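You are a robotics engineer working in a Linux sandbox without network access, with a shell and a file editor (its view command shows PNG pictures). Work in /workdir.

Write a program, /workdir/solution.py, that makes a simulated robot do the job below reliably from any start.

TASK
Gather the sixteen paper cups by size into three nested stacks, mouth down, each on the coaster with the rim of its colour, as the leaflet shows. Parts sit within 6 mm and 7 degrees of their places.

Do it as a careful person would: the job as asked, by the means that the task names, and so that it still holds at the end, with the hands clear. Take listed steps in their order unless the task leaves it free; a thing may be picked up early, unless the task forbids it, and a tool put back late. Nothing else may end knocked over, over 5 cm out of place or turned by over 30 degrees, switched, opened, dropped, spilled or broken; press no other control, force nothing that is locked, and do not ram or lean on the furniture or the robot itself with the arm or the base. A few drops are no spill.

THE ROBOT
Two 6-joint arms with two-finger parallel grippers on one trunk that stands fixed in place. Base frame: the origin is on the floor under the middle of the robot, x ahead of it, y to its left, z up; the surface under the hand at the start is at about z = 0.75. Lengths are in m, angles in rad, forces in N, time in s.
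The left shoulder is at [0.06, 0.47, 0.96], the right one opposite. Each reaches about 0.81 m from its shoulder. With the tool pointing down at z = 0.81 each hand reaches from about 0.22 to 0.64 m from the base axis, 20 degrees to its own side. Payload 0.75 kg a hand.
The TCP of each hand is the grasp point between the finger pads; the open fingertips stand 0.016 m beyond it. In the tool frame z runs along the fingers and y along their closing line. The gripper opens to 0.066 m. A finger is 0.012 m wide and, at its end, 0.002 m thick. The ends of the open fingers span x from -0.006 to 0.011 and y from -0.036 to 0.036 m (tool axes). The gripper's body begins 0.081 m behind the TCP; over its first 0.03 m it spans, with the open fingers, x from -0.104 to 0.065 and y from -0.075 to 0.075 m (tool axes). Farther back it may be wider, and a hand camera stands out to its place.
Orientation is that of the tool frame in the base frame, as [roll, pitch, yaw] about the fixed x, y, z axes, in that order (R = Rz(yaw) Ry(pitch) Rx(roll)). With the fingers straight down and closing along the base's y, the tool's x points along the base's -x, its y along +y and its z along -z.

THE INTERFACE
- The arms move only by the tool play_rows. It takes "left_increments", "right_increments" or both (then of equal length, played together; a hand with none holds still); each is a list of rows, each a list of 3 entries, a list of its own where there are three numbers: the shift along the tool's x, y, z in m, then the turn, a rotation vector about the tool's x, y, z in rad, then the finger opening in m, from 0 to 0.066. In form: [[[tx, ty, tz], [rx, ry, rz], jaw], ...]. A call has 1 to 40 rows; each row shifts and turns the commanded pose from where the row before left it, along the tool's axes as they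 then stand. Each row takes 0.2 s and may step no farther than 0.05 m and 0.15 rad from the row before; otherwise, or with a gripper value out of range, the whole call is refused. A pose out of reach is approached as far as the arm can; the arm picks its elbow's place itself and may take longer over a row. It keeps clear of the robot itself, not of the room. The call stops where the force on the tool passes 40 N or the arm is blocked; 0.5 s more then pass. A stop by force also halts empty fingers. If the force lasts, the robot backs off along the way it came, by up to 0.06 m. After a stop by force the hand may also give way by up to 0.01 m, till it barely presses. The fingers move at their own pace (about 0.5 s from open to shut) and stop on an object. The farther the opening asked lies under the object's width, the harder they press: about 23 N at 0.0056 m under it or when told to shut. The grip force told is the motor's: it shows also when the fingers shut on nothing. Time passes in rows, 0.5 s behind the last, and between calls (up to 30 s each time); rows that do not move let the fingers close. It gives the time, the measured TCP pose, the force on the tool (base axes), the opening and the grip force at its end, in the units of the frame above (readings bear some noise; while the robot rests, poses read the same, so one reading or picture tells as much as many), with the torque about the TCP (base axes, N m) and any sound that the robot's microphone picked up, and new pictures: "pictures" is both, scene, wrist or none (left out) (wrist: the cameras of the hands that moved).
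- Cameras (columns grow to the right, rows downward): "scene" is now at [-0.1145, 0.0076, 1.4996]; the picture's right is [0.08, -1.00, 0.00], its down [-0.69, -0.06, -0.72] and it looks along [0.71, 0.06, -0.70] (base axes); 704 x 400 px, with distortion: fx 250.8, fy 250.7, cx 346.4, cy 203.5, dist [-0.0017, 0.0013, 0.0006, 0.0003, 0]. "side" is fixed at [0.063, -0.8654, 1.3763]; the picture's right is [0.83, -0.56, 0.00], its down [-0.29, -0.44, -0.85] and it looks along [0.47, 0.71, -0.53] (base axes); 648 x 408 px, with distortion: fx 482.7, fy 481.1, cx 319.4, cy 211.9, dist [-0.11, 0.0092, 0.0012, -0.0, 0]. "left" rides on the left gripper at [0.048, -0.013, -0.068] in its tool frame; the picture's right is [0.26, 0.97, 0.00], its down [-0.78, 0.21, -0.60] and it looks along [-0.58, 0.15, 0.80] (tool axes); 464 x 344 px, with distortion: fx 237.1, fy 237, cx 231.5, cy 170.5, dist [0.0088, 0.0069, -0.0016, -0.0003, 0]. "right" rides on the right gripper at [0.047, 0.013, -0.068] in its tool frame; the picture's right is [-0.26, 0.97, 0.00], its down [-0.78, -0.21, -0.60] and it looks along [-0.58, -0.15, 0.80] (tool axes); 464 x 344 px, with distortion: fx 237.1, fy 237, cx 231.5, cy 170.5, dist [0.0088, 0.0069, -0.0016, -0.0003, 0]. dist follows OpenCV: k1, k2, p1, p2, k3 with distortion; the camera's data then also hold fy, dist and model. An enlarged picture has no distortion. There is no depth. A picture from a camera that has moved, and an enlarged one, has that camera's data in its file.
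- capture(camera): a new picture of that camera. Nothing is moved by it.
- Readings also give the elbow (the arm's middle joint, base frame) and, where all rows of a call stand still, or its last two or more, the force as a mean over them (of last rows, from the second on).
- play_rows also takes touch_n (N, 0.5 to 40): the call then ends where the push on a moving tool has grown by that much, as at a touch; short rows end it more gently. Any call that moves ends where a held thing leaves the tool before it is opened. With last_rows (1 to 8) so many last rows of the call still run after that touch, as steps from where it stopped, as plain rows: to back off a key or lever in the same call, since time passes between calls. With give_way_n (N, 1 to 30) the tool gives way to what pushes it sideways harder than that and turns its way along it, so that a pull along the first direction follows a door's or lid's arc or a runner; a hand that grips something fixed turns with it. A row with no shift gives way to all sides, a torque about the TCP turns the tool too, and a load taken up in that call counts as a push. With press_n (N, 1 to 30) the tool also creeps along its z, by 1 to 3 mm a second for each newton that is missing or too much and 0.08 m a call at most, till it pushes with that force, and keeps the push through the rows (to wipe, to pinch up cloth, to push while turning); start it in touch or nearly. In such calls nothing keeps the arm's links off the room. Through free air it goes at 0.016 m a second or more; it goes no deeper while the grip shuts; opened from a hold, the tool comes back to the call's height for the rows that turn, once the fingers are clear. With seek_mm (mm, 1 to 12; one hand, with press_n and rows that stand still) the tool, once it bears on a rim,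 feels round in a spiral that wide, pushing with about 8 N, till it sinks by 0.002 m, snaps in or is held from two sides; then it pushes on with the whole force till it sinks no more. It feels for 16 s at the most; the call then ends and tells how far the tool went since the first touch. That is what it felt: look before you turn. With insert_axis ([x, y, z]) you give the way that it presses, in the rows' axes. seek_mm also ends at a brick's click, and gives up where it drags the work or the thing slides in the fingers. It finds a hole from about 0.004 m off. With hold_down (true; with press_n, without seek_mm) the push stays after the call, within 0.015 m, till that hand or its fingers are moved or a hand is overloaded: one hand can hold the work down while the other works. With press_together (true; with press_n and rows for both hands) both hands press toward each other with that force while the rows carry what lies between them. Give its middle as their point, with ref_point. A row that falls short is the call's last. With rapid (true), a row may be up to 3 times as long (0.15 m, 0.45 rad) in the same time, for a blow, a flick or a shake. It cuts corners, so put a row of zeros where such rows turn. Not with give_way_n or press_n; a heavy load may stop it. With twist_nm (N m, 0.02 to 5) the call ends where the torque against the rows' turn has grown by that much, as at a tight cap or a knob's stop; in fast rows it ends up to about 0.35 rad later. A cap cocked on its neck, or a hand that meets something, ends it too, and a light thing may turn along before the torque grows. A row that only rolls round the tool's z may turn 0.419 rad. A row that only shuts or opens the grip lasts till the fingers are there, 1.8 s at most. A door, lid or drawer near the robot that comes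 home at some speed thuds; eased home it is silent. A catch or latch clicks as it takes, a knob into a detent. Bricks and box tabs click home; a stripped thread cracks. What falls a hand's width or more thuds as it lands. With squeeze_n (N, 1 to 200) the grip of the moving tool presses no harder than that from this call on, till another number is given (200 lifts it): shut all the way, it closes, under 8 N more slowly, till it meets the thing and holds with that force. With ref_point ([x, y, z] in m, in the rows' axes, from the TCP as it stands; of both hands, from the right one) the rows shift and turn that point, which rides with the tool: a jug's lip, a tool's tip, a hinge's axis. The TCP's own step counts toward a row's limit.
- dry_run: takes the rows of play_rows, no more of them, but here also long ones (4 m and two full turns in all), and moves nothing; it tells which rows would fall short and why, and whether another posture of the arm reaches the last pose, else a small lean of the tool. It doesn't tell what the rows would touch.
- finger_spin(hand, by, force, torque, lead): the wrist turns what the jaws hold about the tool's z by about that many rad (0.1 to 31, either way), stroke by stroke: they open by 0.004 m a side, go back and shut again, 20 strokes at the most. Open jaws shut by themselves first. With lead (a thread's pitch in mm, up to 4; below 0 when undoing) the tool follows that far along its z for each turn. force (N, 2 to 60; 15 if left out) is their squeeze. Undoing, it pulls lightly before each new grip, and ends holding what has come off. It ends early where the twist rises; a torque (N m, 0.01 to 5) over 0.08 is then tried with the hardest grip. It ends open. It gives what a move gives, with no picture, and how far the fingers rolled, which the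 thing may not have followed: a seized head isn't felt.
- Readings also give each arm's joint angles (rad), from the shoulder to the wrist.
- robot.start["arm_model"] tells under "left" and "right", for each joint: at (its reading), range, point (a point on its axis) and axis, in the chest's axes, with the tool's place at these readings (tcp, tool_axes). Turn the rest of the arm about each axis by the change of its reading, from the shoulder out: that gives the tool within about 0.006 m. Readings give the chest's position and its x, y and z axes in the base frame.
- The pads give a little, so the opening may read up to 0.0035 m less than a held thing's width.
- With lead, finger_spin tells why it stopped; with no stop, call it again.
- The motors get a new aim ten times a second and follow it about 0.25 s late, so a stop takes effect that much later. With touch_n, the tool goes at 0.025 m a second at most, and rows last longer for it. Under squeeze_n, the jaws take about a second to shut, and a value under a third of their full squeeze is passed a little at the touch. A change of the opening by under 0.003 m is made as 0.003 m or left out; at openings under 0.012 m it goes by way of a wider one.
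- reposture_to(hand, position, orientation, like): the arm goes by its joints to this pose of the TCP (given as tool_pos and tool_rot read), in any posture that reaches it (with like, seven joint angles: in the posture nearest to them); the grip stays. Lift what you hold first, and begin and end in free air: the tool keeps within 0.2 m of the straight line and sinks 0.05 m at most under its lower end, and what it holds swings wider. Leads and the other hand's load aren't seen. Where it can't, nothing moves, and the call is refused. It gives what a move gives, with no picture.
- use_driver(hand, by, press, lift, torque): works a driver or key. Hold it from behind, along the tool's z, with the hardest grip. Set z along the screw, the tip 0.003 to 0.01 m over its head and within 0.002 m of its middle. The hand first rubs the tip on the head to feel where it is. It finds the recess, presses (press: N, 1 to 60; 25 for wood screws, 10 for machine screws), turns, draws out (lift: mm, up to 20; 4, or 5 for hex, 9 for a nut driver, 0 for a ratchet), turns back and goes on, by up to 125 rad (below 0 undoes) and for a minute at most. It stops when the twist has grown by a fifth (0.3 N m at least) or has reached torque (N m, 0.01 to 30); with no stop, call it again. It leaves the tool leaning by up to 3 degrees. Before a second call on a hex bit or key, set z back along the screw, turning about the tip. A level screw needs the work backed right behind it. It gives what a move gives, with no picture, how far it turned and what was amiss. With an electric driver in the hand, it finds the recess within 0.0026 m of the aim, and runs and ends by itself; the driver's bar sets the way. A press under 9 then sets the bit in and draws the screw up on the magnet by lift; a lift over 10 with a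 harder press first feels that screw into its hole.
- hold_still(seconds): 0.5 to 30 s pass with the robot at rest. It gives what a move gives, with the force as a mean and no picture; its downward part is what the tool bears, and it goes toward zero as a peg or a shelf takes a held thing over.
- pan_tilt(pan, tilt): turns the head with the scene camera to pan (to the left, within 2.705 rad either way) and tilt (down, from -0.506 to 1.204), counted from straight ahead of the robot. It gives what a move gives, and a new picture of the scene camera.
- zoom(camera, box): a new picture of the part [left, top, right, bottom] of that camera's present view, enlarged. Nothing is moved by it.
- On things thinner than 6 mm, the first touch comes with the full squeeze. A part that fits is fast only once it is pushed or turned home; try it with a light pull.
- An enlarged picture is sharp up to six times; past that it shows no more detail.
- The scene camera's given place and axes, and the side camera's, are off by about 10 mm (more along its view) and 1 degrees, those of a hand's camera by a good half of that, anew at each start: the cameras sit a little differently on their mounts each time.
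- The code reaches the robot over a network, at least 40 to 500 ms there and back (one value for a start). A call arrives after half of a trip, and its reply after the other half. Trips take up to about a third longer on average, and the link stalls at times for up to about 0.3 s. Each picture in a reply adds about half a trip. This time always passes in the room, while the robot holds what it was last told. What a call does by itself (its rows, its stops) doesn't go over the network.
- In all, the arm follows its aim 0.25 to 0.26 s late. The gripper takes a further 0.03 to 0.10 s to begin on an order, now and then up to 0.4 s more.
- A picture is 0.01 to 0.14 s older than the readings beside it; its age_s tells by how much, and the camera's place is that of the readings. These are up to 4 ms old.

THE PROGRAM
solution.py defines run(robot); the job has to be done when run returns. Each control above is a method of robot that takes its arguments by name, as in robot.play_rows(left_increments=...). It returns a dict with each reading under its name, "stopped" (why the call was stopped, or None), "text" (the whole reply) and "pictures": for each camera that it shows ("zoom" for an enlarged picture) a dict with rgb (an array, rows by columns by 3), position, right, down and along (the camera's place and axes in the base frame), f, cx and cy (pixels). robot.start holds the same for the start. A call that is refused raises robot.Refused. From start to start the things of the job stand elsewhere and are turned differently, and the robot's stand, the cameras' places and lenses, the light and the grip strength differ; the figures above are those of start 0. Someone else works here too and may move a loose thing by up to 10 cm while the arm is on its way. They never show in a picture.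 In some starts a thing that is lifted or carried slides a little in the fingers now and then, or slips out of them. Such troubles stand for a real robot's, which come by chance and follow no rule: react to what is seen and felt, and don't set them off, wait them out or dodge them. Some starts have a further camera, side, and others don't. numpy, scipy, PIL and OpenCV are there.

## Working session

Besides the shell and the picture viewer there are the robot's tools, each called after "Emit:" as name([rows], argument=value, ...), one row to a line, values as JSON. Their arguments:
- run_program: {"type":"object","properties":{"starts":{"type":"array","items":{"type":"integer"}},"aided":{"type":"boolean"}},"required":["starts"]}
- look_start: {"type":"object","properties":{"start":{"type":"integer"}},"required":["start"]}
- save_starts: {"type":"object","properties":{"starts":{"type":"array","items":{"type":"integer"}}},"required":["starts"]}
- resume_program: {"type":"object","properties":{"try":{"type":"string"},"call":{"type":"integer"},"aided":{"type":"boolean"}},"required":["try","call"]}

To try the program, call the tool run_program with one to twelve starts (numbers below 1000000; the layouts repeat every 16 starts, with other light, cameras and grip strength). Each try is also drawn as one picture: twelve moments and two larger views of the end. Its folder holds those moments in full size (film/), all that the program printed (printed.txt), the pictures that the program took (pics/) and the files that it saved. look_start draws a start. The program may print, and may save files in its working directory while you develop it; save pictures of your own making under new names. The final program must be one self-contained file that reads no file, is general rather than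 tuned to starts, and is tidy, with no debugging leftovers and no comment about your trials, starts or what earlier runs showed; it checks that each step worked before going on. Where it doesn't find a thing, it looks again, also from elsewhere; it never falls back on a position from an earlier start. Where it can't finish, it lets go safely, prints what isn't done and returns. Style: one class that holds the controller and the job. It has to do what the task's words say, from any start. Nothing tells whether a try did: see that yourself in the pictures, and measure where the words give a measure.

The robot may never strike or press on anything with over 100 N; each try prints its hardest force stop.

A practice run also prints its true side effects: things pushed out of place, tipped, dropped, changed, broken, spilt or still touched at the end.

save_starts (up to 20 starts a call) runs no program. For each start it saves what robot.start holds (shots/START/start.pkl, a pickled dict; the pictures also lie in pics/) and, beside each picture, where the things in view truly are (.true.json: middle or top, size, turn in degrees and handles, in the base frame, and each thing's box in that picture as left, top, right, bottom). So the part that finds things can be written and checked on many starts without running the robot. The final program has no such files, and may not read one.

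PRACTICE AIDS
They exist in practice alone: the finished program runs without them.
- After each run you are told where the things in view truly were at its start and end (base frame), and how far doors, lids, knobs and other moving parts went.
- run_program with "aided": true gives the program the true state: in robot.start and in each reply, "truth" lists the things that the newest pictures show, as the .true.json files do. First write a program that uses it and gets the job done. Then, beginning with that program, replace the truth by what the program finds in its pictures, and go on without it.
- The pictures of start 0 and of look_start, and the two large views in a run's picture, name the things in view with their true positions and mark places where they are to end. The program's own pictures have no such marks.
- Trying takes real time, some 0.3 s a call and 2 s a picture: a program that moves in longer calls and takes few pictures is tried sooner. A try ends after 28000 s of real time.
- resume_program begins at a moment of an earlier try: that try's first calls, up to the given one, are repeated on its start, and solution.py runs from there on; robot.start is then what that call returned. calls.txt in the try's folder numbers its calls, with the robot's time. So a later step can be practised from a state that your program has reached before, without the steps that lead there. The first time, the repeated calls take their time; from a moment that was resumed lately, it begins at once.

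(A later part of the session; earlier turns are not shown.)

```bash
cd /workdir && cat src/40_room.py && sed -n 1,170p src/50_survey.py
```

```text
    # ---------------------------------------------------------------- room to move

    def unexplained(self, view, ground):
        """Which places on the table show in a view as neither the table, the tray nor a known cup."""
        pixels = self.project(view, ground)
        odd = self.inside(view, pixels) & (self.sample(cv2.medianBlur(view.colour["table"], 5), pixels) < 0.5)
        odd &= self.tray_distance(ground) > 0.015
        for cup in self.all_cups():
            odd &= ~self.hidden(ground, view.pose[:3, 3], cup, 0.007)
        return ndimage.binary_opening(odd, np.ones((2, 2)))

    def map_clutter(self, wide, views):
        """Maps the table top, and the room that things other than the cups and the tray may take up on it."""
        cell, corner = 0.01, np.array([0.1, -0.85, TABLE + 0.005])
        grid = corner + cell * np.moveaxis(np.mgrid[0:85, 0:170, 0:32], 0, -1)
        ground, solid = grid[:, :, 0] - 0.005 * UP, np.ones(grid.shape[:3], bool)
        bare = np.zeros(ground.shape[:2], bool)
        for view in [wide] + views:
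            table = self.lit_table(view)
            bare |= self.sample(table, self.project(view, ground)) > 0.5
            solid[solid] = self.sample(cv2.erode(table, np.ones((3, 3))), self.project(view, grid[solid])) < 0.5
        patches, _ = ndimage.label(ndimage.binary_opening(bare))
        large = np.argwhere((patches > 0) & (np.bincount(patches.ravel())[patches] > 100))
        top = cv2.fillConvexPoly(np.zeros(bare.shape, np.uint8), cv2.convexHull(large[:, ::-1].astype(np.int32)), 1) > 0
        behind = np.maximum.accumulate(ndimage.binary_erosion(top, iterations=3), 0)
        taken = ndimage.binary_dilation(self.unexplained(wide, ground) & behind & ~bare, iterations=5, mask=~bare)
        for cup in self.all_cups():
            taken &= self.cup_distance(cup, ground + (cup.end[2] + cup.axis[2] * CUPS[cup.kind].height / 2 - TABLE) * UP) > 0.02
        taken = ndimage.binary_opening(taken & behind, np.ones((3, 3)))
        solid = np.logical_and.accumulate(solid, 2) & taken[..., None]
        solid[:13, :, :9] = True
        self.clutter = Data(cell=cell, corner=corner, solid=solid,
                            distance=cell * (ndimage.distance_transform_edt(~solid) - 0.5),
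                            free=cell * ndimage.distance_transform_edt(top & ~taken))

    def tray_distance(self, points):
        local = (points - np.r_[self.tray.place, TABLE]) @ about(2, self.tray.yaw)
        beyond = abs(local) - [TRAY.length, TRAY.width, TRAY.rim]
        return length(np.maximum(beyond, 0)) + np.minimum(beyond.max(-1), 0)

    @staticmethod
    def cup_distance(cup, points):
        size = CUPS[cup.kind]
        offset = points - cup.end
        along = offset @ cup.axis
        radial = np.sqrt(np.maximum(dot(offset, offset) - along ** 2, 0))
        side = radial - size.end - (size.wall - size.end) * np.clip(along / size.height, 0, 1)
        ends = np.maximum(-along, along - size.height)
        body = np.hypot(np.maximum(side, 0), np.maximum(ends, 0)) + np.minimum(np.maximum(side, ends), 0)
        return np.minimum(body, np.hypot(radial - size.lip, along - size.height + size.roll) - size.roll)

    def clearance(self, points, radii, cups, ground=True):
        """Least distance of sets of balls from all that stands about; height over the table counts double."""
        cells = np.moveaxis((points - self.clutter.corner) / self.clutter.cell, -1, 0)
        distance = ndimage.map_coordinates(self.clutter.distance, cells, order=1, mode="nearest")
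        distance += self.clutter.cell * np.maximum(cells[2] - self.clutter.distance.shape[2], 0)
        if ground:
            distance = np.minimum(distance, np.minimum(2 * (points[..., 2] - TABLE) - radii, self.tray_distance(points)))
        low = points[..., 2] - radii < max([cup.end[2] for cup in cups], default=0) + 0.12
        near, least = points[low], distance[low]
        for cup in cups:
            least = np.minimum(least, self.cup_distance(cup, near))
        distance[low] = least
        return (distance - radii).min(-1)

    @staticmethod
    def hand_balls(jaw):
        finger = FINGER + [0, jaw / 2, 0, 0]
        return np.vstack([PALM, finger, finger * [1, -1, 1, 1]])

    @staticmethod
    def cup_balls(kind):
        """Balls that fill a cup, in its own frame: from the closed end, z towards the mouth."""
        size, angle = CUPS[kind], np.arange(10) * np.pi / 5
        return np.array([[(radius - ball) * np.cos(a), (radius - ball) * np.sin(a), z, ball] for a in angle
                         for radius, z, ball in ((size.end + 0.002, 0.009, 0.01),
                                                 ((size.end + size.wall) / 2 + 0.001, size.height / 2, 0.014),
                                                 (size.lip + 0.003, size.height - 0.007, 0.008))])

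    def room_for(self, cup, others):
        """Least distance of a resting cup from other cups and from the clutter."""
        balls = self.cup_balls(cup.kind)
        return self.clearance(carry(self.cup_frame(cup), balls[:, :3]), balls[:, 3], others, ground=False)

    def arm_balls(self, arm, q, balls):
        """Middles and radii of balls that ride on the tool and of those that fill the forearm, at joint readings."""
        elbow, wrist, _ = self.links(arm, q)
        fore = wrist[:, None] + np.array([0.17, 0.35, 0.55, 0.8])[:, None] * (elbow - wrist)[:, None]
        return np.concatenate([carry(self.true_pose(arm, q), balls[:, :3]), fore], 1), np.r_[balls[:, 3], [0.045] * 4]

    def arm_clearance(self, arm, q, cups, jaw=OPEN, laden=True):
        """Least distance of the forearm, the hand and what it holds from everything else, at joint readings."""
        balls = self.hand_balls(jaw)
        if laden and arm.held:
            load = self.cup_balls(arm.held.kind)
            balls = np.vstack([balls, np.c_[carry(arm.held.pose, load[:, :3]), load[:, 3]]])
        return self.clearance(*self.arm_balls(arm, q, balls), cups)

    def raised(self, arm, q, height, inward=0.0):
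        """Joint readings with the tool at least that high, drawn in so far or as far as the arm's length demands."""
        pose = self.true_pose(arm, q)
        missing = height - pose[2, 3]
        if missing <= 0:
            return q
        way = unit((arm.shoulder - pose[:3, 3] + arm.hand * pose[:3, 2]) * [1, 1, 0])
        shifts = missing * UP + np.outer(inward + np.arange(16) * 0.01, way)
        options, room = self.joints_for(arm, moved(np.tile(pose, (16, 1, 1)), shifts))
        good = (room > 0) & (abs(options - q).max(1) < 1.2)
        return options[good.argmax()] if good.any() else q - [0, missing / 0.55, 0, 0, 0, 0]

    def travel(self, arm, goal, speed=0.2):
        """Goes to joint readings by the lowest way that keeps clear of everything."""
        cups, best, chosen = self.all_cups(), -np.inf, None
        first, last = self.arm_clearance(arm, np.array([arm.joints, goal]), cups)
        for inward, height in product((0, 0.04), TABLE + np.array([0, 0.1, 0.13, 0.16, 0.19, 0.22, 0.25, 0.28, 0.32, 0.37])):
            corners = [arm.joints, *(self.raised(arm, q, height, inward) for q in (arm.joints, goal)), goal]
            path = np.vstack([np.linspace(a, b, int(abs(b - a).max() / 0.025) + 2)[1:] for a, b in zip(corners, corners[1:])])
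            places, clear = self.true_pose(arm, path)[:, :3, 3], self.arm_clearance(arm, path, cups)
            wanted = np.minimum(first + 0.3 * length(places - places[0]), last + 0.3 * length(places - places[-1])) - 0.003
            spare = (clear - np.minimum(wanted, 0.03)).min()
            if spare > best and (clear > np.minimum(wanted - 0.01, 0.005)).all():
                best, chosen = spare, path
            if best >= 0:
                break
        if chosen is None:
            raise Trouble(f"no clear way for the {arm.name} arm")
        self.follow(arm, chosen, speed)

    # ---------------------------------------------------------------- looking with the head

    def all_cups(self):
        """The cups that stand about: the loose ones and those in the stacks."""
        return self.loose + [cup for stack in self.stacks.values() for cup in stack]

    def around(self, cup):
        """The cups that stand elsewhere than a cup and its stack."""
        return [other for other in self.all_cups() if length(other.place - cup.place) > 0.02]

    def forget(self, cup):
        self.loose = [other for other in self.loose if length(other.place - cup.place) > 0.02]

    def missing(self):
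        cups = self.all_cups() + [arm.held for arm in self.arms if arm.held]
        return {kind: size.count - sum(cup.kind == kind for cup in cups) for kind, size in CUPS.items()}

    def head_zoom(self, points):
        """An enlarged picture of the scene camera that shows the points."""
        pixels = self.project(self.head, points)
        middle, span = (pixels.min(0) + pixels.max(0)) / 2, np.ptp(pixels, axis=0)
        span = self.head.size * np.clip((span / self.head.size).max(), 1 / 6, 1) - 1
        corner = np.clip(middle - span / 2, 0, self.head.size - 1 - span)
        reply = self.robot.zoom(camera="scene", box=np.r_[corner, corner + span].tolist())
        view = self.develop("scene", reply["pictures"]["zoom"])
        view.pose = self.head.pose
        self.cover_arms(view)
        return view

    def cover_arms(self, view):
        """Marks as covered what is dull grey and lies where the arms are."""
        near = np.zeros(view.covered.shape, np.uint8)
        for arm in self.arms:
            points, radii = self.arm_balls(arm, arm.joints[None], PALM)
            sizes = (radii + 0.015) * view.f[0] / length(points[0] - view.pose[:3, 3])
            for pixel, size in zip(self.project(view, points[0]), sizes):
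                cv2.circle(near, pixel.round().astype(int).tolist(), int(size), 1, -1)
        bright = view.rgb.max(2)
        grey = near * (bright < 100) * (np.ptp(view.rgb, axis=2) < 0.2 * bright)
        grey = cv2.dilate(cv2.morphologyEx(grey, cv2.MORPH_OPEN, np.ones((9, 9))), np.ones((7, 7)))
        view.covered = np.maximum(view.covered, grey)

    @staticmethod
    def extent(thing):
        """Corners of a box around a cup or the tray."""
        box = np.array([[x, y, z] for x in (-1, 1) for y in (-1, 1) for z in (0, 1)])
        if thing.kind == "tray":
            return carry(frame(about(2, thing.yaw), np.r_[thing.place, TABLE]), box * [TRAY.length + 0.01, TRAY.width + 0.01, 0.02])
        return np.r_[thing.place, TABLE] + box * [0.055, 0.055, thing.floor - TABLE + CUPS[thing.kind].height]

    def closeups(self, things):
        """Pictures at the best magnification that together show the things."""
        views, left = [], sorted(things, key=lambda thing: thing.place[1])
        while left:
            points, later = self.extent(left[0]), []
            for thing in left[1:]:
                both = np.vstack([points, self.extent(thing)])
                if (np.ptp(self.project(self.head, both), axis=0) < self.head.size / 5).all():
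                    points = both
                else:
                    later.append(thing)
            views.append(self.head_zoom(points))
            left = later
        return views

    def overview(self):
        return self.head_zoom(np.array([[x, y, TABLE] for x in AREA[0] for y in AREA[1]]))

    def best_view(self, views, thing):
        corners = self.extent(thing)
        return max(views, key=lambda view: self.inside(view, self.project(view, corners), -5).mean() + 1e-5 * view.f[0])

    def first_survey(self):
        """Finds the tray and the cups, and from the standing cups how the scene camera truly hangs over the table."""
        self.head = self.develop("scene", self.take(self.robot.pan_tilt(pan=-0.08, tilt=0.88))["pictures"]["scene"])
        wide = self.overview()
        cups = self.detect(wide, [], self.missing(), ["down"], AREA, 0.4)
        if len(cups) < 3:
            raise Trouble("no standing cups in sight")
        views = [wide] + self.closeups(cups)
        for reaches in ((8, 6, 4, 3), (3, 2, 2)):
            cups, _ = self.adjust(views, cups, [1e-5, 1e-5, 0.02, 0.02, 0.02, 1e-5], 0.03, reaches)
            cups = [cup for cup in cups if self.judge(self.best_view(views, cup), cup, cups) > 0.6]
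        self.head.pose, self.loose = wide.pose, cups
        self.tray = self.settle([wide], self.search_tray(wide, AREA, np.arange(72) * np.pi / 36), cups, (8, 6, 4, 3))
        self.find_missing(wide)
        self.tray = self.settle(self.closeups([self.tray]), self.tray, self.all_cups())
        return wide

    def displaced(self, views, thing, others):
        """Whether the views clearly show that a cup or the tray is no longer at its place."""
        fits = [self.support(view, self.settle([view], thing, others, (6, 4, 2), self.on_table(thing, 0.003)), others)
                for view in views]
        edges, shares = np.transpose(fits)
        return shares.max() > 0.4 and edges[shares > 0.2].max() < 0.3

    def unmoved(self, view, cup, within):
        """Whether a cup is within so much of its place, as far as a view can tell."""
        others = self.around(cup)
        seen = self.settle([view], cup, others)
        edges, share = self.support(view, seen, others)
        return share < 0.4 or (edges > 0.5 and length(np.r_[seen.end - cup.end, 0.05 * (seen.axis - cup.axis)]) < within)

    def survey(self):
        """With the arms aside, checks that everything is where it was, and finds what is not."""
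        wide = self.overview()
        self.loose = [cup for cup in self.loose if self.unmoved(wide, cup, 0.004)]
        close = self.check_tray(wide)
        for kind, stack in self.stacks.items():
            if stack and not self.unmoved(close, stack[-1], 0.0025):
                self.inspect(kind)
        self.find_missing(wide)
        if any(self.missing().values()) and self.missing() != self.lost:
            self.search()
        self.lost = self.missing()

    def check_tray(self, wide):
        """Follows the tray, with its stacks, if it has moved; gives a close picture of them."""
        def closeup():
            tops = [self.stacked(kind, self.coaster(self.tray, kind), size.count) for kind, size in CUPS.items()]
            return self.head_zoom(np.vstack([self.extent(thing) for thing in [self.tray] + tops]))

        old, view = self.tray, closeup()
        self.tray = self.settle([view], old, self.all_cups())
        if self.support(view, self.tray, self.all_cups())[0] > 0.6:
            return view
        rough = self.search_tray(wide, old.place[:, None] + [-0.15, 0.15], old.yaw + np.linspace(-1, 1, 41))
        self.tray = self.settle([wide], rough, self.all_cups(), (8, 6, 4, 3))
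        view = closeup()
        self.tray = self.settle([view], self.snap(view, self.tray, self.all_cups(), 0.008), self.all_cups())
        if self.support(view, self.tray, self.all_cups())[0] < 0.4:
            self.tray = old
            raise Trouble("the tray is not in sight")
        for kind, stack in self.stacks.items():
            if stack:
                self.set_stack(kind, stack[-1].place + self.coaster(self.tray, kind) - self.coaster(old, kind), len(stack))
        return view

    def find_missing(self, wide):
        """Adds the cups that a view shows beside the known ones, each checked in a close picture."""
        for _ in range(2):
            if not any(self.missing().values()):
                return
            spare = {kind: count + (count > 0) for kind, count in self.missing().items()}
            new = self.detect(wide, self.all_cups(), spare, STATES, AREA, 0.4)
            views, known = self.closeups(new), self.all_cups()
            new = [self.reconsider(self.best_view(views, cup), cup, known + new) for cup in new]
            for cup in sorted(new, key=lambda cup: -cup.score):
                if cup.score > 0.55 and self.missing()[cup.kind] > 0 and not any(self.clash(cup, other) for other in self.all_cups()):
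                    self.loose.append(cup)

    def reconsider(self, view, cup, others):
        """The best reading of a cup from a close picture: where it was thought to be, or lying some other way."""
        others = [other for other in others if other is not cup]
        best = self.settle([view], cup, others)
        if self.judge(view, best, others) < 0.8:
            area = cup.place[:, None] + [-0.05, 0.05]
            missing = {kind: int(kind == cup.kind) for kind in CUPS}
            for rival in self.detect(view, others, missing, STATES, area, best.score):
                best = rival
        return best

    # ---------------------------------------------------------------- looking with a hand

    def hand_view(self, arm):
        """A new picture of a hand's camera, placed by the arm's model."""
        self.send(arm, [arm.command] * 2)
        view = self.develop(arm.name, self.robot.capture(camera=arm.name)["pictures"][arm.name])
        view.pose = view.told = self.true_pose(arm) @ self.camera_on_hand(arm, arm.errors)
```

```bash
cd /workdir && sed -n 171,340p src/50_survey.py; cat src/60_plan.py
```

```text
        corners = np.vstack([FINGER[:, :3] + FINGER[:, 3:] * way for way in np.vstack([np.eye(3), -np.eye(3)])])
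        corners = corners[corners[:, 2] > -0.055] + [0, self.reply[arm.name + "_gripper_width"] / 2, 0]
        for side in (-1, 1):
            pixels = self.project(view, carry(self.true_pose(arm), corners * [1, side, 1]))
            cv2.fillConvexPoly(view.covered, cv2.convexHull(pixels.round().astype(np.int32)), 1)
        return view

    def in_view(self, view, things):
        return [thing for thing in things if self.visible(view, thing, things, 16).share > 0.15]

    def locate(self, arm, view, doubt):
        """Finds a hand camera's true place from the known things in its picture, and learns the arm's errors by it."""
        things = self.loose + [stack[-1] for stack in self.stacks.values() if stack] + [self.tray]
        if doubt > 0.02:
            self.aim(view, things[:-1], doubt)
        prior = [doubt / 5] * 3 + [doubt / 2] * 3
        for reaches in ((10, 7, 5) if doubt > 0.02 else (5, 4), (3, 2, 2)):
            things = self.in_view(view, things)
            if len(things) < 2:
                return False
            things, spread = self.adjust([view], things, prior, 0.0005, reaches)
            fits = np.array([self.support(view, thing, things) for thing in things])
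            things = [thing for thing, (share, _) in zip(things, fits) if share > 0.55]
        good = fits[:, 0] > 0.55
        if good.sum() < 2 or fits[good, 1].sum() < max(1.2, 0.6 * fits[:, 1].sum()):
            view.pose = view.told
            return False
        sharp = np.linalg.cholesky(np.linalg.inv(spread + np.diag([0.0004] * 3 + [0.0015] * 3) ** 2)).T
        arm.shots.append(Data(joints=arm.joints, way=arm.way, pose=view.pose, sharp=sharp))
        self.learn(arm)
        return True

    def calibrate(self, arm):
        """Looks at the cups from postures that differ in every joint; gives the views that could be placed."""
        views, middle = [], np.mean([cup.place for cup in self.loose], 0)
        for x, across, height, swing, tilt, roll in (
                (0.36, 0.16, 0.26, 0.0, 0.1, 0.0), (0.42, 0.08, 0.23, 0.4, 0.5, -0.5), (0.5, 0.2, 0.22, -0.6, 0.5, 0.5),
                (0.34, 0.3, 0.22, 0.3, 0.25, 0.9), (0.5, 0.05, 0.24, 0.0, 0.65, 1.4), (0.48, 0.12, 0.22, 0.5, 0.8, 2.6),
                (0.45, 0.32, 0.25, 0.9, 0.7, 2.0), (0.4, 0.12, 0.22, -1.0, 0.6, -1.2), (0.5, 0.1, 0.23, -0.4, 0.75, -2.6),
                (0.3, 0.1, 0.21, -0.3, 0.3, -0.6)):
            place = np.array([x, 0.5 * middle[1] - arm.sign * across, TABLE + height])
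            heading = np.arctan2(*(place - arm.shoulder)[1::-1])
            q, room = self.joints_for(arm, self.pointing(place, heading + arm.sign * swing, tilt, arm.sign * roll))
            if room < 0.05 or self.arm_clearance(arm, q[None], self.all_cups())[0] < 0.04:
                continue
            self.travel(arm, q)
            view = self.hand_view(arm)
            if self.locate(arm, view, 0.2 if len(arm.shots) < 2 else 0.08):
                views.append(view)
        return views

    def look_over_clutter(self, arm):
        """Views from high over an arm's own side, which show how tall the things there are."""
        views = []
        for x, out, heading in ((0.24, 0.2, 1.0), (0.36, 0.27, 1.4), (0.46, 0.2, 1.8), (0.42, 0.08, 1.2)):
            place = np.array([x, arm.shoulder[1] - arm.sign * out, TABLE + 0.37])
            q, room = self.joints_for(arm, self.pointing(place, arm.sign * heading, 0.3))
            cells = np.argwhere(self.clutter.solid[:, :, 12]) * self.clutter.cell + self.clutter.corner[:2]
            if room > 0.05 and (length(cells - place[:2]) < 0.3).any():
                self.travel(arm, q)
                views.append(self.hand_view(arm))
        return views

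    def peek(self, point, distance):
        """A picture from straight above a point, by the free hand that gets there best; None if neither does."""
        cameras = frame(about(2, STANDING_SPINS) @ about(0, np.pi), point + distance * UP)
        options = []
        for arm in self.arms:
            q, room = self.joints_for(arm, cameras @ np.linalg.inv(self.camera_on_hand(arm, arm.errors)))
            ease = np.minimum(room - 0.03, 5 * (self.arm_clearance(arm, q, self.all_cups()) - 0.03)).clip(max=0.25)
            options += [(one - 0.05 * abs(joints[[3, 5]]).sum(), arm, joints) for one, joints in zip(ease, q)
                        if one > 0 and not arm.held]
        if not options:
            return None
        _, arm, q = max(options, key=lambda option: option[0])
        self.travel(arm, q)
        view = self.hand_view(arm)
        self.park(arm)
        return view

    def search(self):
        """Looks for missing cups from above, first where the stacks hide the table from the head."""
        for x, y in product((0.62, 0.38), self.tray.place[1] + np.array([0, -0.2, 0.2, -0.38, 0.38])):
            if not any(self.missing().values()):
                return
            view = self.peek(np.array([x, np.clip(y, *AREA[1]), TABLE]), 0.3)
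            if view:
                self.loose += self.detect(view, self.all_cups(), self.missing(), STATES, AREA, 0.55)

    def stacked(self, kind, place, level):
        """A cup in a stack, the lowest being at level 0."""
        return self.new_cup(kind, "down", place, floor=TABLE + TRAY.cork + level * CUPS[kind].rise)

    def set_stack(self, kind, place, count):
        self.stacks[kind] = [self.stacked(kind, place, level) for level in range(count)]

    def measure_stack(self, kind, hand):
        """Counts and places a stack from a hand's picture and one of the head; tells whether they show it."""
        size, stack = CUPS[kind], self.stacks[kind]
        place, others, found = stack[-1].place, self.around(stack[-1]), []
        head = self.head_zoom(self.extent(self.stacked(kind, place, size.count + 3)))
        for level in range(size.count + 5):
            views = [head, Data(**vars(hand))]
            top = self.snap(head, self.stacked(kind, place, level), others, 0.004)
            top = self.settle(views, top, others, (8, 6, 4, 3, 2), [0.004, 0.004, 0.004, 0.03, 0.03], 0.0005)
            found.append((self.agreement(views, top, others) + 0.05 * (level == len(stack) - 1), top))
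        agreement, top = max(found, key=lambda one: one[0])
        self.note("stack", [hand, head], cup=stack[-1], seen=top, agreement=agreement, info=f"floor {top.floor - TABLE:.4f} axis {top.axis} off {1000 * (top.place - self.coaster(self.tray, kind)).round(4)}")
        if agreement < 0.6:
            return False
        count = round((top.floor - TABLE - TRAY.cork) / size.rise) + 1
        self.set_stack(kind, top.place, int(np.clip(count, 1, len(stack) + self.missing()[kind])))
        if abs(top.floor - self.stacks[kind][-1].floor) < 0.0035 and length(top.axis[:2]) < 0.04:
            self.set_stack(kind, self.settle([head], self.stacks[kind][-1], others).place, len(self.stacks[kind]))
        else:
            self.stacks[kind][-1] = top
        return True

    def inspect(self, kind):
        """Looks at a stack that seems to have changed; if it is not there, its cups count as missing."""
        top = self.stacks[kind][-1]
        for distance in (0.2, 0.26):
            view = self.peek(top.end, distance)
            if view is None or self.measure_stack(kind, view):
                return
        self.stacks[kind] = []

    def held_cup(self, arm):
        """The cup in a hand, where it is believed to be, and by how much the fingers squash it."""
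        tool, size = self.true_pose(arm), CUPS[arm.held.kind]
        pose = tool @ arm.held.pose
        depth = dot(carry(tool, TIP * UP) - pose[:3, 3], pose[:3, 2])
        width = 2 * (size.end + (size.wall - size.end) * depth / size.height)
        return Data(kind=arm.held.kind, state="held", tool=tool, end=pose[:3, 3], axis=pose[:3, 2],
                    squash=min(1, self.reply[arm.name + "_gripper_width"] / width))

    def agreement(self, views, cup, others):
        """Share of a cup's outline, over all that the views show of it, that lies on edges."""
        edges, shares = np.transpose([self.support(view, cup, others) for view in views])
        return edges @ shares / max(shares.sum(), 0.4)

    def measure_held(self, arm, hand, head):
        """Finds how the cup sits in the fingers and how far the arm is off; gives the share of outline that fits."""
        cup, others, best = self.held_cup(arm), self.all_cups(), -np.inf
        tries = [(cup, [0.001, 0.001, 0.001, 0.015, 0.005], 0.08)]
        for view in (hand, head):
            slid = self.snap(view, self.snap(view, cup, others, 0.016), others, 0.005)
            tries.append((slid, [0.005, 0.005, 0.001, 0.06, 0.01], 0))
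        for start, prior, favour in tries:
            views = [hand, Data(**vars(head))]
            seen = self.settle(views, start, others, (8, 6, 4, 3, 2), prior, 0.0015)
            agreement = self.agreement(views, seen, others)
            if agreement + favour > best:
                best, fitting = agreement + favour, agreement
                arm.held.pose, arm.held.drift = self.in_hand(cup.tool, seen), gap(views[1].pose, head.pose)[:3]
        return fitting

    @staticmethod
    def in_hand(tool, cup):
        """A cup's frame as seen from the tool, with its y along the closing line."""
        across = unit(np.cross(tool[:3, 1], cup.axis))
        return np.linalg.inv(tool) @ frame(np.c_[across, np.cross(cup.axis, across), cup.axis], cup.end)

    # ---------------------------------------------------------------- choosing grasps

    @staticmethod
    def cup_frame(cup):
        """A resting cup's own frame: at its closed end, z towards its mouth, y level."""
        across = unit(np.cross([-np.sin(cup.yaw), np.cos(cup.yaw), 0], cup.axis))
        return frame(np.c_[across, np.cross(cup.axis, across), cup.axis], cup.end)

    @staticmethod
    def holds(kind):
        """The tool's poses in a cup's frame for all the grasps, which take it near its closed end."""
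        lean, beyond = GRASPS.T
        depth = (0.011 if kind == "white" else 0.014) + ramp(abs(lean), 0.3, 1.9) * (0.011 if kind == "white" else 0.015)
        return frame(about(1, lean), np.outer(depth, UP)) @ frame(np.eye(3), np.outer(beyond - TIP, UP))

    @staticmethod
    def opening(kind, hold):
        """How wide the fingers open for a hold: fully where they pass the cup's lip."""
        return np.where(hold[..., 2, 2] < -0.35, OPEN, min(OPEN, 2 * CUPS[kind].end + 0.014))

    @staticmethod
    def backed(pose, distance):
        """Tool poses drawn back along the fingers."""
        return moved(pose, -distance * pose[..., :3, 2])

    def grasp_costs(self, arm, cup, holds, others, lift):
        """For each hold and each spin about a resting cup's axis, the tool's pose and how risky it is."""
        spins = LYING_SPINS if cup.state == "side" else STANDING_SPINS
        poses = self.cup_frame(cup) @ frame(about(2, spins), np.zeros(3)) @ holds[:, None]
        costs = np.full(poses.shape[:2], np.inf)
        jaws = np.broadcast_to(self.opening(cup.kind, holds)[:, None], costs.shape)
        possible = (poses[..., 2, 2] < -0.2) & self.inverse(arm, moved(poses, -0.03 * unit(cup.end - arm.shoulder)))[1]
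        for jaw in np.unique(jaws[possible]):
            usable = possible & (jaws == jaw)
            chosen = poses[usable]
            q, room = self.joints_for(arm, np.stack([chosen, self.backed(chosen, APPROACH / 2), self.backed(chosen, APPROACH),
                                                     moved(chosen, lift / 2 * UP), moved(chosen, lift * UP)]))
            swing, room = abs(q - q[0]).max((0, 2)), room.min(0)
            reached = (room > 0.03) & (swing < 1.0)
            usable[usable] = reached
            if not reached.any():
                continue
            q, chosen = q[:, reached], chosen[reached]
            clear = self.arm_clearance(arm, q.reshape(-1, 6), others, jaw, False).reshape(len(q), -1).min(0)
            balls = self.hand_balls(jaw)
            balls = balls[balls[:, 2] < -0.015]
            own = (self.cup_distance(cup, carry(chosen, balls[:, :3])) - balls[:, 3]).min(-1)
            cost = (4 * ramp(clear, 0.022, 0.002) ** 2 + 2 * ramp(own, 0.004, 0.0) + ramp(room[reached], 0.25, 0.03)
                    + swing[reached] + 0.5 * (1 + chosen[:, 2, 2]) + 2 * abs(chosen[:, 2, 1]) + 0.08 * abs(q[0][:, [3, 5]]).sum(1))
            costs[usable] = np.where((clear > 0.003) & (own > 0), cost, np.inf)
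        return poses, costs

    # ---------------------------------------------------------------- planning a cup's way

    def seat(self, kind):
        """A cup where the next one of its kind is to stand, from how high it comes down and how far it is let fall."""
        stack = self.stacks[kind]
        seat = self.stacked(kind, stack[-1].place if stack else self.coaster(self.tray, kind), len(stack))
        seat.lift, seat.drop = (CUPS[kind].height + 0.002, 0.016) if stack else (0.03, 0.002)
        seat.final, seat.risk = True, 0
        return seat

    def spots(self, kind, others, lying):
        """Cups as they could be put down on the free parts of the table."""
        grid = np.stack(np.meshgrid(np.arange(0.27, 0.67, 0.01), np.arange(-0.6, 0.5, 0.01)), -1).reshape(-1, 2)
        cells = ((grid - self.clutter.corner[:2]) / self.clutter.cell).T
        edge = ndimage.map_coordinates(self.clutter.free, cells, order=1)
        points = np.c_[grid, np.full(len(grid), TABLE + 0.01)]
        room = np.minimum.reduce([edge - 0.005, self.tray_distance(points)]
                                 + [self.cup_distance(cup, points + [[[0, 0, 0]], [[0, 0, 0.025]]]).min(0) for cup in others])
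        patch = np.floor((grid - grid[0]) / 0.1 + 1e-6) @ [1, 10]
        balls, spots = self.cup_balls(kind), []
        for index in (np.argmax(room * (patch == one)) for one in np.unique(patch[room > CUPS[kind].lip + 0.012])):
            options = [("down", 0)] + [("side", yaw) for yaw in STANDING_SPINS[::2] if lying and edge[index] > 0.075]
            for state, yaw in options:
                spot = self.new_cup(kind, state, grid[index], yaw)
                shadow = carry(self.cup_frame(spot), balls[:, :3]) * [1, 1, 0] + TABLE * UP
                clear = min(self.room_for(spot, others), self.tray_distance(shadow).min() - 0.005)
                spot.lift, spot.drop = 0.035, 0.002
                spot.final, spot.risk = False, 0.7 * (state == "side") + ramp(clear, 0.035, 0.01)
                if clear > 0.01:
                    spots.append(spot)
        return spots

    def hold_costs(self, cup, others, lift):
        """For each arm and each grasp in turn, how risky it is to take a resting cup, or to leave it so."""
        near = [other for other in others if 0.02 < length(other.place - cup.place) < 0.35]
        holds, shallow = self.holds(cup.kind), 0.3 * (GRASPS[:, 1] < 0.01)
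        return np.concatenate([self.grasp_costs(arm, cup, holds, near, lift)[1].min(1) + shallow for arm in self.arms])

    def taking_costs(self, cup, others):
        """The risks of all grasps on a cup, higher for those that have already failed there."""
        costs = self.hold_costs(cup, others, LIFT)
        for place, choice in self.failed:
            costs[choice] += 2 * (length(place - cup.place) < 0.02)
        return costs

    def stops(self, kind, cup, spots):
        """The seat and the spots, the risk of each grasp at each of them, and that of going on from there."""
        others, seat = [other for other in self.all_cups() if other is not cup], self.seat(kind)
        stops = [seat] + spots
        costs = np.array([self.hold_costs(stop, others, stop.lift) for stop in stops])
        steps = (costs[:, None] + costs).min(2) + MOVE
        free = self.room_for(seat, [other for other in self.loose if other is not cup]) > 0
        risks, left = np.array([stop.risk for stop in stops]), np.r_[0 if free else np.inf, np.full(len(spots), np.inf)]
        for _ in range(2):
            left[1:] = (steps + risks + left).min(1)[1:]
        return stops, costs, risks + left

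    def move(self, cup, choice, target, cost):
        return Data(cup=cup, arm=self.arms[choice // len(GRASPS)], hold=self.holds(cup.kind)[choice % len(GRASPS)],
                    choice=choice, target=target, cost=cost)

    def route(self, cup, relay):
        """The first move of a cup's safest way to its stack, with up to two stops on the table if relay is set."""
        others = self.around(cup)
        first = self.taking_costs(cup, others)
        spots = self.spots(cup.kind, others, cup.state != "down") if relay and np.isfinite(first).any() else []
        stops, costs, onward = self.stops(cup.kind, cup, spots)
        totals = first + costs + onward[:, None]
        stop, choice = np.unravel_index(totals.argmin(), totals.shape)
        return self.move(cup, choice, stops[stop], totals.min())

    def urgency(self, cup):
        """How much riskier it gets to take a cup once the stack of its kind has grown."""
        others, place = self.around(cup), self.coaster(self.tray, cup.kind)
        full = [self.stacked(cup.kind, place, level) for level in (0, CUPS[cup.kind].count - 1)]
        later = self.hold_costs(cup, [other for other in others if other.kind != cup.kind] + full, LIFT).min()
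        return min(later, 8) - min(self.hold_costs(cup, others, LIFT).min(), 8)

    def plan(self, kind):
        """The best move for any loose cup of a kind, or None."""
        cups = [cup for cup in self.loose if cup.kind == kind]
        urgent = [cup for cup in cups if len(cups) > 1 and self.urgency(cup) > 0.5]
        for group, relay in product((urgent, cups), (False, True)):
            best = min((self.route(cup, relay) for cup in group), key=lambda move: move.cost, default=None)
            if best and best.cost < (np.inf if relay else MOVE + 1):
                return best
        return None

    def unblock(self, kind):
        """A move that takes some other cup out of the way of a cup of this kind or of its seat, or None."""
        for cup in [cup for cup in self.loose if cup.kind == kind] + [self.seat(kind)]:
            near = [other for other in self.loose if other.kind != kind and length(other.place - cup.place) < 0.14]
            for other in sorted(near, key=lambda other: length(other.place - cup.place)):
                others = self.around(other)
                first = self.taking_costs(other, others)
                spots = [spot for spot in self.spots(other.kind, others, other.state != "down")
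                         if length(spot.place - cup.place) > 0.18]
                stops, costs, onward = self.stops(other.kind, other, spots)
                totals = first + costs + np.r_[np.inf, np.minimum(onward[1:], 20)][:, None]
                stop, choice = np.unravel_index(totals.argmin(), totals.shape)
                if np.isfinite(totals.min()):
                    return self.move(other, choice, stops[stop], totals.min())
        return None

    def destination(self, arm, may_stack):
        """The best place for the cup in a hand, as it now sits there."""
        kind, hold = arm.held.kind, np.linalg.inv(arm.held.pose)
        stops, _, onward = self.stops(kind, None, self.spots(kind, self.all_cups(), True))
        costs = np.array([self.grasp_costs(arm, stop, hold[None], self.around(stop), stop.lift)[1].min() for stop in stops])
        totals = costs + np.r_[onward[0] if may_stack else np.inf, np.minimum(onward[1:], 20)]
        if not np.isfinite(totals.min()):
            raise Trouble(f"no place for the {kind} cup in the {arm.name} hand")
        return stops[totals.argmin()]
```

```bash
cd /workdir && cat src/70_handle.py dev/rec.py dev/x8.py
```

```text
    # ---------------------------------------------------------------- handling a cup

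    def park(self, arm):
        """Takes an arm aside, out of whatever it was doing."""
        if arm.command is None:
            self.anchor(arm)
        if arm.held and not self.holding(arm):
            arm.held = None
        if arm.escape is not None:
            goal, arm.escape = arm.escape, None
            self.slide(arm, goal, 0.04)
        if abs(arm.joints - arm.rest).max() > 0.1:
            self.travel(arm, arm.rest)
            self.anchor(arm)
        if not arm.held and arm.jaw != OPEN:
            self.grip(arm, OPEN)

    def holding(self, arm):
        return self.held_cup(arm).squash > 0.6

    def look(self, arm, cup):
        """Pictures of a hand's camera and, enlarged around a cup, of the scene camera."""
        middle = cup.end + cup.axis * CUPS[cup.kind].height / 2
        return [self.hand_view(arm), self.head_zoom(middle + 0.08 * np.vstack([np.eye(3), -np.eye(3)]))]

    def check_around(self, views, place, held=()):
        """Makes sure that the things near a place have not been moved; each may raise the alarm only once."""
        things = self.loose + [stack[-1] for stack in self.stacks.values() if stack] + [self.tray]
        for thing in things:
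            others = [*held, *(self.all_cups() if thing is self.tray else self.around(thing))]
            if length(thing.place - place) < 0.2 and not thing.doubted and self.displaced(views, thing, others):
                thing.doubted = True
                raise Trouble(f"something has moved at {thing.place.round(2)}")

    def best_pose(self, arm, cup, hold, lift):
        """The tool's safest pose for a hold on a resting cup."""
        poses, costs = self.grasp_costs(arm, cup, hold[None], self.around(cup), lift)
        if not np.isfinite(costs.min()):
            raise Trouble(f"no room for the {arm.name} hand")
        return poses[0, costs[0].argmin()]

    def sight(self, hand, head, cup, span):
        """A cup as a hand's camera sees it from close by; it has to be within span of where it was."""
        others = self.around(cup)
        tilt = 0.1 if self.tray_distance(np.r_[cup.place, TABLE]) < 0.03 else 1e-5
        prior = [span / 2, span / 2, 0.002 + 0.05 * tilt, max(8 * span * (cup.state == "side"), tilt), tilt]
        near, far = (self.settle([hand], self.snap(hand, cup, others, reach), others, prior=prior) for reach in (span, 0.02))
        (edges, share), (rival, _), (witness, seen) = (self.support(view, one, others) for view, one in
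                                                       ((hand, near), (hand, far), (head, cup)))
        self.note("sight", [hand, head], cup=cup, seen=near, fits=[edges, share, rival, witness, seen])
        if share > 0.15 and rival < edges + 0.15 and edges + 0.5 * witness > 0.6:
            return near
        if seen > 0.25 and witness > 0.6:
            return cup
        self.forget(cup)
        raise Trouble(f"the {cup.kind} cup is not where it was")

    def close_on(self, arm, cup, hold, lift):
        """Brings the open fingers round a cup, led by the hand's camera, and shuts them gently."""
        grasp = self.best_pose(arm, cup, hold, lift)
        relative = np.linalg.inv(self.cup_frame(cup)) @ grasp
        self.travel(arm, self.joints_for(arm, self.backed(grasp, APPROACH))[0])
        self.grip(arm, self.opening(cup.kind, hold))
        for distance, span in ((0.6 * APPROACH, 0.008), (0, 0.003)):
            views = self.look(arm, cup)
            cup = self.sight(*views, cup, span)
            self.check_around(views, cup.place)
            grasp = self.cup_frame(cup) @ relative
            arm.escape = self.backed(grasp, APPROACH)
            self.slide(arm, self.backed(grasp, distance), 0.03)
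            self.trim(arm, self.backed(grasp, distance))
        self.grip(arm, 0, squeeze_n=SQUEEZE)
        arm.held = Data(kind=cup.kind, pose=self.in_hand(self.true_pose(arm), cup), drift=np.zeros(3))
        arm.held.pose[1, 3] = 0
        if not self.holding(arm):
            raise Trouble(f"the {arm.name} hand has missed the {cup.kind} cup")

    def pick(self, move):
        """Takes a cup and lifts it."""
        arm = move.arm
        self.close_on(arm, move.cup, move.hold, LIFT)
        self.forget(move.cup)
        arm.escape = moved(self.true_pose(arm), LIFT * UP)
        self.slide(arm, arm.escape, 0.04)
        arm.escape = None
        self.watch_held(arm)

    def watch_held(self, arm):
        """Measures how the cup sits in the hand; gives the pictures and how far its mouth has slid."""
        before, mouth = arm.held.pose, CUPS[arm.held.kind].height * UP
        views = self.look(arm, self.held_cup(arm))
        if not self.holding(arm):
            raise Trouble(f"the {arm.name} hand has lost the {arm.held.kind} cup")
        agreement = self.measure_held(arm, *views)
        slid = length(carry(arm.held.pose, mouth) - carry(before, mouth))
        self.note("held", views, cup=self.held_cup(arm), agreement=agreement, slid=slid, before=before, pose=arm.held.pose, info=(1000 * arm.held.drift).round(1))
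        return views, slid

    def lower(self, arm, aim, height, speed=0.03):
        """Brings the held cup to a height over the pose it is to have."""
        goal = moved(aim, height * UP - arm.held.drift) @ np.linalg.inv(arm.held.pose)
        self.slide(arm, goal, speed)
        self.trim(arm, goal)

    def hover(self, arm, target):
        """Lines the held cup up over its target; gives the pose that the cup is to have."""
        for _ in range(4):
            pose = self.best_pose(arm, target, np.linalg.inv(arm.held.pose), target.lift)
            aim = pose @ arm.held.pose
            self.travel(arm, self.joints_for(arm, moved(pose, (target.lift + 0.015) * UP))[0], 0.15)
            views, slid = self.watch_held(arm)
            self.check_around(views, target.place, [self.held_cup(arm)])
            if slid < 0.006:
                self.lower(arm, aim, target.lift)
                if self.watch_held(arm)[1] < 0.004:
                    return aim
        raise Trouble(f"the {target.kind} cup does not sit still in the hand")

    def place(self, arm, target):
        """Sets the held cup down on its target, and checks the stack if that is where it goes."""
        aim = self.hover(arm, target)
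        self.lower(arm, aim, target.lift)
        arm.escape = self.true_pose(arm)
        self.lower(arm, aim, target.lift - 0.022, 0.025)
        if self.watch_held(arm)[1] > 0.006:
            raise Trouble(f"the {target.kind} cup has shifted on the way down")
        try:
            self.lower(arm, aim, target.drop, 0.025)
        except Trouble as trouble:
            print(trouble)
            self.anchor(arm)
        (self.stacks[target.kind] if target.final else self.loose).append(target)
        self.release(arm, target.final)

    def release(self, arm, on_stack):
        """Opens the fingers and takes the arm aside; a stack is measured on the way."""
        kind, hold = arm.held.kind, np.linalg.inv(arm.held.pose)
        arm.held, arm.escape = None, self.backed(self.true_pose(arm), APPROACH)
        self.grip(arm, self.opening(kind, hold))
        self.slide(arm, arm.escape, 0.04)
        arm.escape, view = None, self.hand_view(arm)
        self.park(arm)
        if on_stack and not self.measure_stack(kind, view):
            self.inspect(kind)

    def stack_error(self, kind):
        """The shift that takes the top cup of a stack to its place, and whether it is too far off to be left so."""
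        stack = self.stacks[kind]
        if not stack:
            return np.zeros(3), False
        top, proper = stack[-1], self.stacked(kind, self.coaster(self.tray, kind), len(stack) - 1)
        shift = proper.end - top.end + (proper.axis - top.axis) * CUPS[kind].height / 2
        return shift, length(shift) > 0.0045 or length(top.axis[:2]) > 0.07

    def straighten(self, kind):
        """Takes a stack by its top cup and eases it into its place."""
        top = self.stacks[kind][-1]
        costs = self.hold_costs(top, self.all_cups(), 0)
        move = self.move(top, costs.argmin(), None, costs.min())
        try:
            self.close_on(move.arm, top, move.hold, 0)
            goal = moved(self.true_pose(move.arm), self.stack_error(kind)[0])
            self.slide(move.arm, goal, 0.015)
            self.trim(move.arm, goal)
        finally:
            if move.arm.held:
                if move.arm.command is None:
                    self.anchor(move.arm)
                self.release(move.arm, True)

    # ---------------------------------------------------------------- the job

    def step(self, kind, straightened):
        """Looks at the table and does the next thing for one stack; tells whether there was anything to do."""
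        for arm in self.arms:
            self.park(arm)
        self.survey()
        for arm in self.arms:
            if arm.held:
                self.place(arm, self.destination(arm, arm.held.kind == kind))
                return True
        count = len(self.stacks[kind])
        if self.stack_error(kind)[1] and straightened.count(count) < 2:
            straightened.append(count)
            self.straighten(kind)
            return True
        if not any(cup.kind == kind for cup in self.loose) or self.missing()[kind] > 1:
            return False
        move = self.plan(kind) or self.unblock(kind)
        if move:
            self.announce(move)
            self.failed.append((move.cup.place, move.choice))
            self.pick(move)
            self.place(move.arm, move.target)
            self.failed.pop()
        return move is not None

    def done(self, kind):
        return len(self.stacks[kind]) == CUPS[kind].count and not self.stack_error(kind)[1]

    def build(self, kind):
        """Works on one stack until nothing more can be done for it."""
        straightened = []
        for _ in range(STEPS):
            try:
                if not self.step(kind, straightened):
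                    return
            except (Trouble, self.robot.Refused) as trouble:
                print(trouble)

    def let_go(self, arm):
        """Puts down a cup that a hand still holds, and takes the arm aside."""
        for _ in range(3):
            try:
                self.park(arm)
                if not arm.held:
                    return
                self.place(arm, self.destination(arm, False))
            except (Trouble, self.robot.Refused) as trouble:
                print(trouble)

    def work(self):
        """Builds the stacks in the leaflet's order, and once more any that is then not finished."""
        try:
            self.prepare()
        except (Trouble, self.robot.Refused) as trouble:
            print(f"Nothing is stacked: {trouble}")
            return
        for kind in 2 * list(CUPS):
            if not self.done(kind):
                self.build(kind)
        for arm in self.arms:
            self.let_go(arm)
        for kind, size in CUPS.items():
            if not self.done(kind):
                print(f"Not done: the {kind} stack has {len(self.stacks[kind])} of {size.count} cups"
                      f"{' and is out of place' if self.stack_error(kind)[1] else ''}.")


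import pickle, time, traceback, os
np.set_printoptions(precision=4, suppress=True, linewidth=200)
def plain(o):
    if isinstance(o,Data):
        d={k:plain(v) for k,v in vars(o).items() if k not in ('colour',)}
        if 'rgb' in d: d['rgb']=np.clip(d['rgb']+0.5,0,255).astype('u1'); d['covered']=d['covered'].astype('u1')
        return Data(**d)
    if isinstance(o,list): return [plain(x) for x in o]
    if isinstance(o,dict): return {k:plain(v) for k,v in o.items()}
    return o
def dump(S,name='state.pkl'):
    pickle.dump(plain({k:v for k,v in vars(S).items() if k not in ('robot','reply') and not callable(v)}),open(name,'wb'))
def draw(S,view,cups,k=1.5,label=True,edges=()):
    im=cv2.resize(np.clip(view.rgb[...,::-1],0,255).astype('u1'),None,fx=k,fy=k,interpolation=cv2.INTER_CUBIC)
    for e in [S.visible(view,c,cups) for c in cups]+list(edges):
        if len(e.points):
            for p in S.project(view,e.points): cv2.circle(im,tuple(int(round(v*16)) for v in (p+0.5)*k-0.5),14,(0,0,255),-1,cv2.LINE_AA,4)
    return im
NOTES=[0]
def pack(v):
    v=plain(v); v.rgb=cv2.imencode('.jpg',v.rgb,[cv2.IMWRITE_JPEG_QUALITY,97,cv2.IMWRITE_JPEG_SAMPLING_FACTOR,cv2.IMWRITE_JPEG_SAMPLING_FACTOR_444])[1]; v.covered=cv2.imencode('.png',v.covered)[1]; return v
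def note(S,tag,views,**k):
    NOTES[0]+=1; n=NOTES[0]
    with open('notes.pkl','ab') as f:
        pickle.dump(Data(n=n,tag=tag,views=[pack(v) for v in views],others=plain(S.all_cups()),tray=S.tray,tools=[S.true_pose(a) for a in S.arms],
                     widths=[S.reply[a.name+'_gripper_width'] for a in S.arms],**plain(k)),f)
    t=f'   #{n} t={S.reply["time"]:.0f} {tag}'
    if 'seen' in k: t+=f" d={1000*(k['seen'].end-k['cup'].end).round(4)} dyaw={np.degrees(k['seen'].yaw-k['cup'].yaw):.1f}"
    if 'pose' in k: t+=f" sq={k['cup'].squash:.2f} d={1000*(k['pose']-k['before'])[:3,3].round(4)} turn={np.degrees(gap(k['before'],k['pose'])[3:]).round(1)} slid={1000*k['slid']:.1f}"
    for key in ('fits','agreement','info'):
        if key in k: t+=f" {key}={np.round(k[key],2).tolist() if key!='info' else k[key]}"
    print(t)
CupStacker.note=note
def announce(S,m):
    g=GRASPS[m.choice%len(GRASPS)]
    print(f'{m.cup.kind} {m.cup.state} {m.cup.place.round(2)} {m.arm.name} lean {np.degrees(g[0]):.0f}/{g[1]*1000:.0f} cost {m.cost:.2f} ->','seat' if m.target.final else f'{m.target.state} {m.target.place.round(2)} {np.degrees(m.target.yaw):.0f}')
    NOTES.append(0); dump(S,f'state{len(NOTES)-1:02d}.pkl') if False else None
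CupStacker.announce=announce
def traced(name,show=lambda S,a,r:''):
    f=getattr(CupStacker,name)
    def g(S,*a,**k):
        print(f'  > {name}',*[x for x in a if isinstance(x,str)]); r=f(S,*a,**k); t=show(S,a,r)
        if t: print(f'  < {name}',t)
        return r
    setattr(CupStacker,name,g)
for name in ('inspect','straighten','unblock','search_tray'): traced(name)
traced('search',lambda S,a,r:S.missing())
traced('destination',lambda S,a,r:f'{r.final} {r.state} {r.place}')
_fm=CupStacker.find_missing
def find_missing(S,wide):
    before=list(S.loose); m=S.missing(); _fm(S,wide)
    if any(m.values()) and S.clutter is not None:
        new=[c for c in S.loose if not any(c is o for o in before)]
        S.note('find',[wide],info=f"missing {list(m.values())} found "+' '.join(f'{c.kind} {c.state} {c.place} {np.degrees(c.yaw):.0f} s={c.score:.2f}' for c in new))
CupStacker.find_missing=find_missing
_pr=CupStacker.prepare
def prepare(S): _pr(S); dump(S); print('prepared',S.missing(),[len(a.shots) for a in S.arms])
CupStacker.prepare=prepare
def run(robot):
    S=CupStacker(robot); t=time.time()
    S.work()
    S.note('end',[S.overview()]+S.closeups([S.tray])); dump(S,'end.pkl')
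    print('\n'*0+'END',{k:(len(v),(1000*S.stack_error(k)[0]).round(1).tolist()) for k,v in S.stacks.items()},round(time.time()-t),'s')
```

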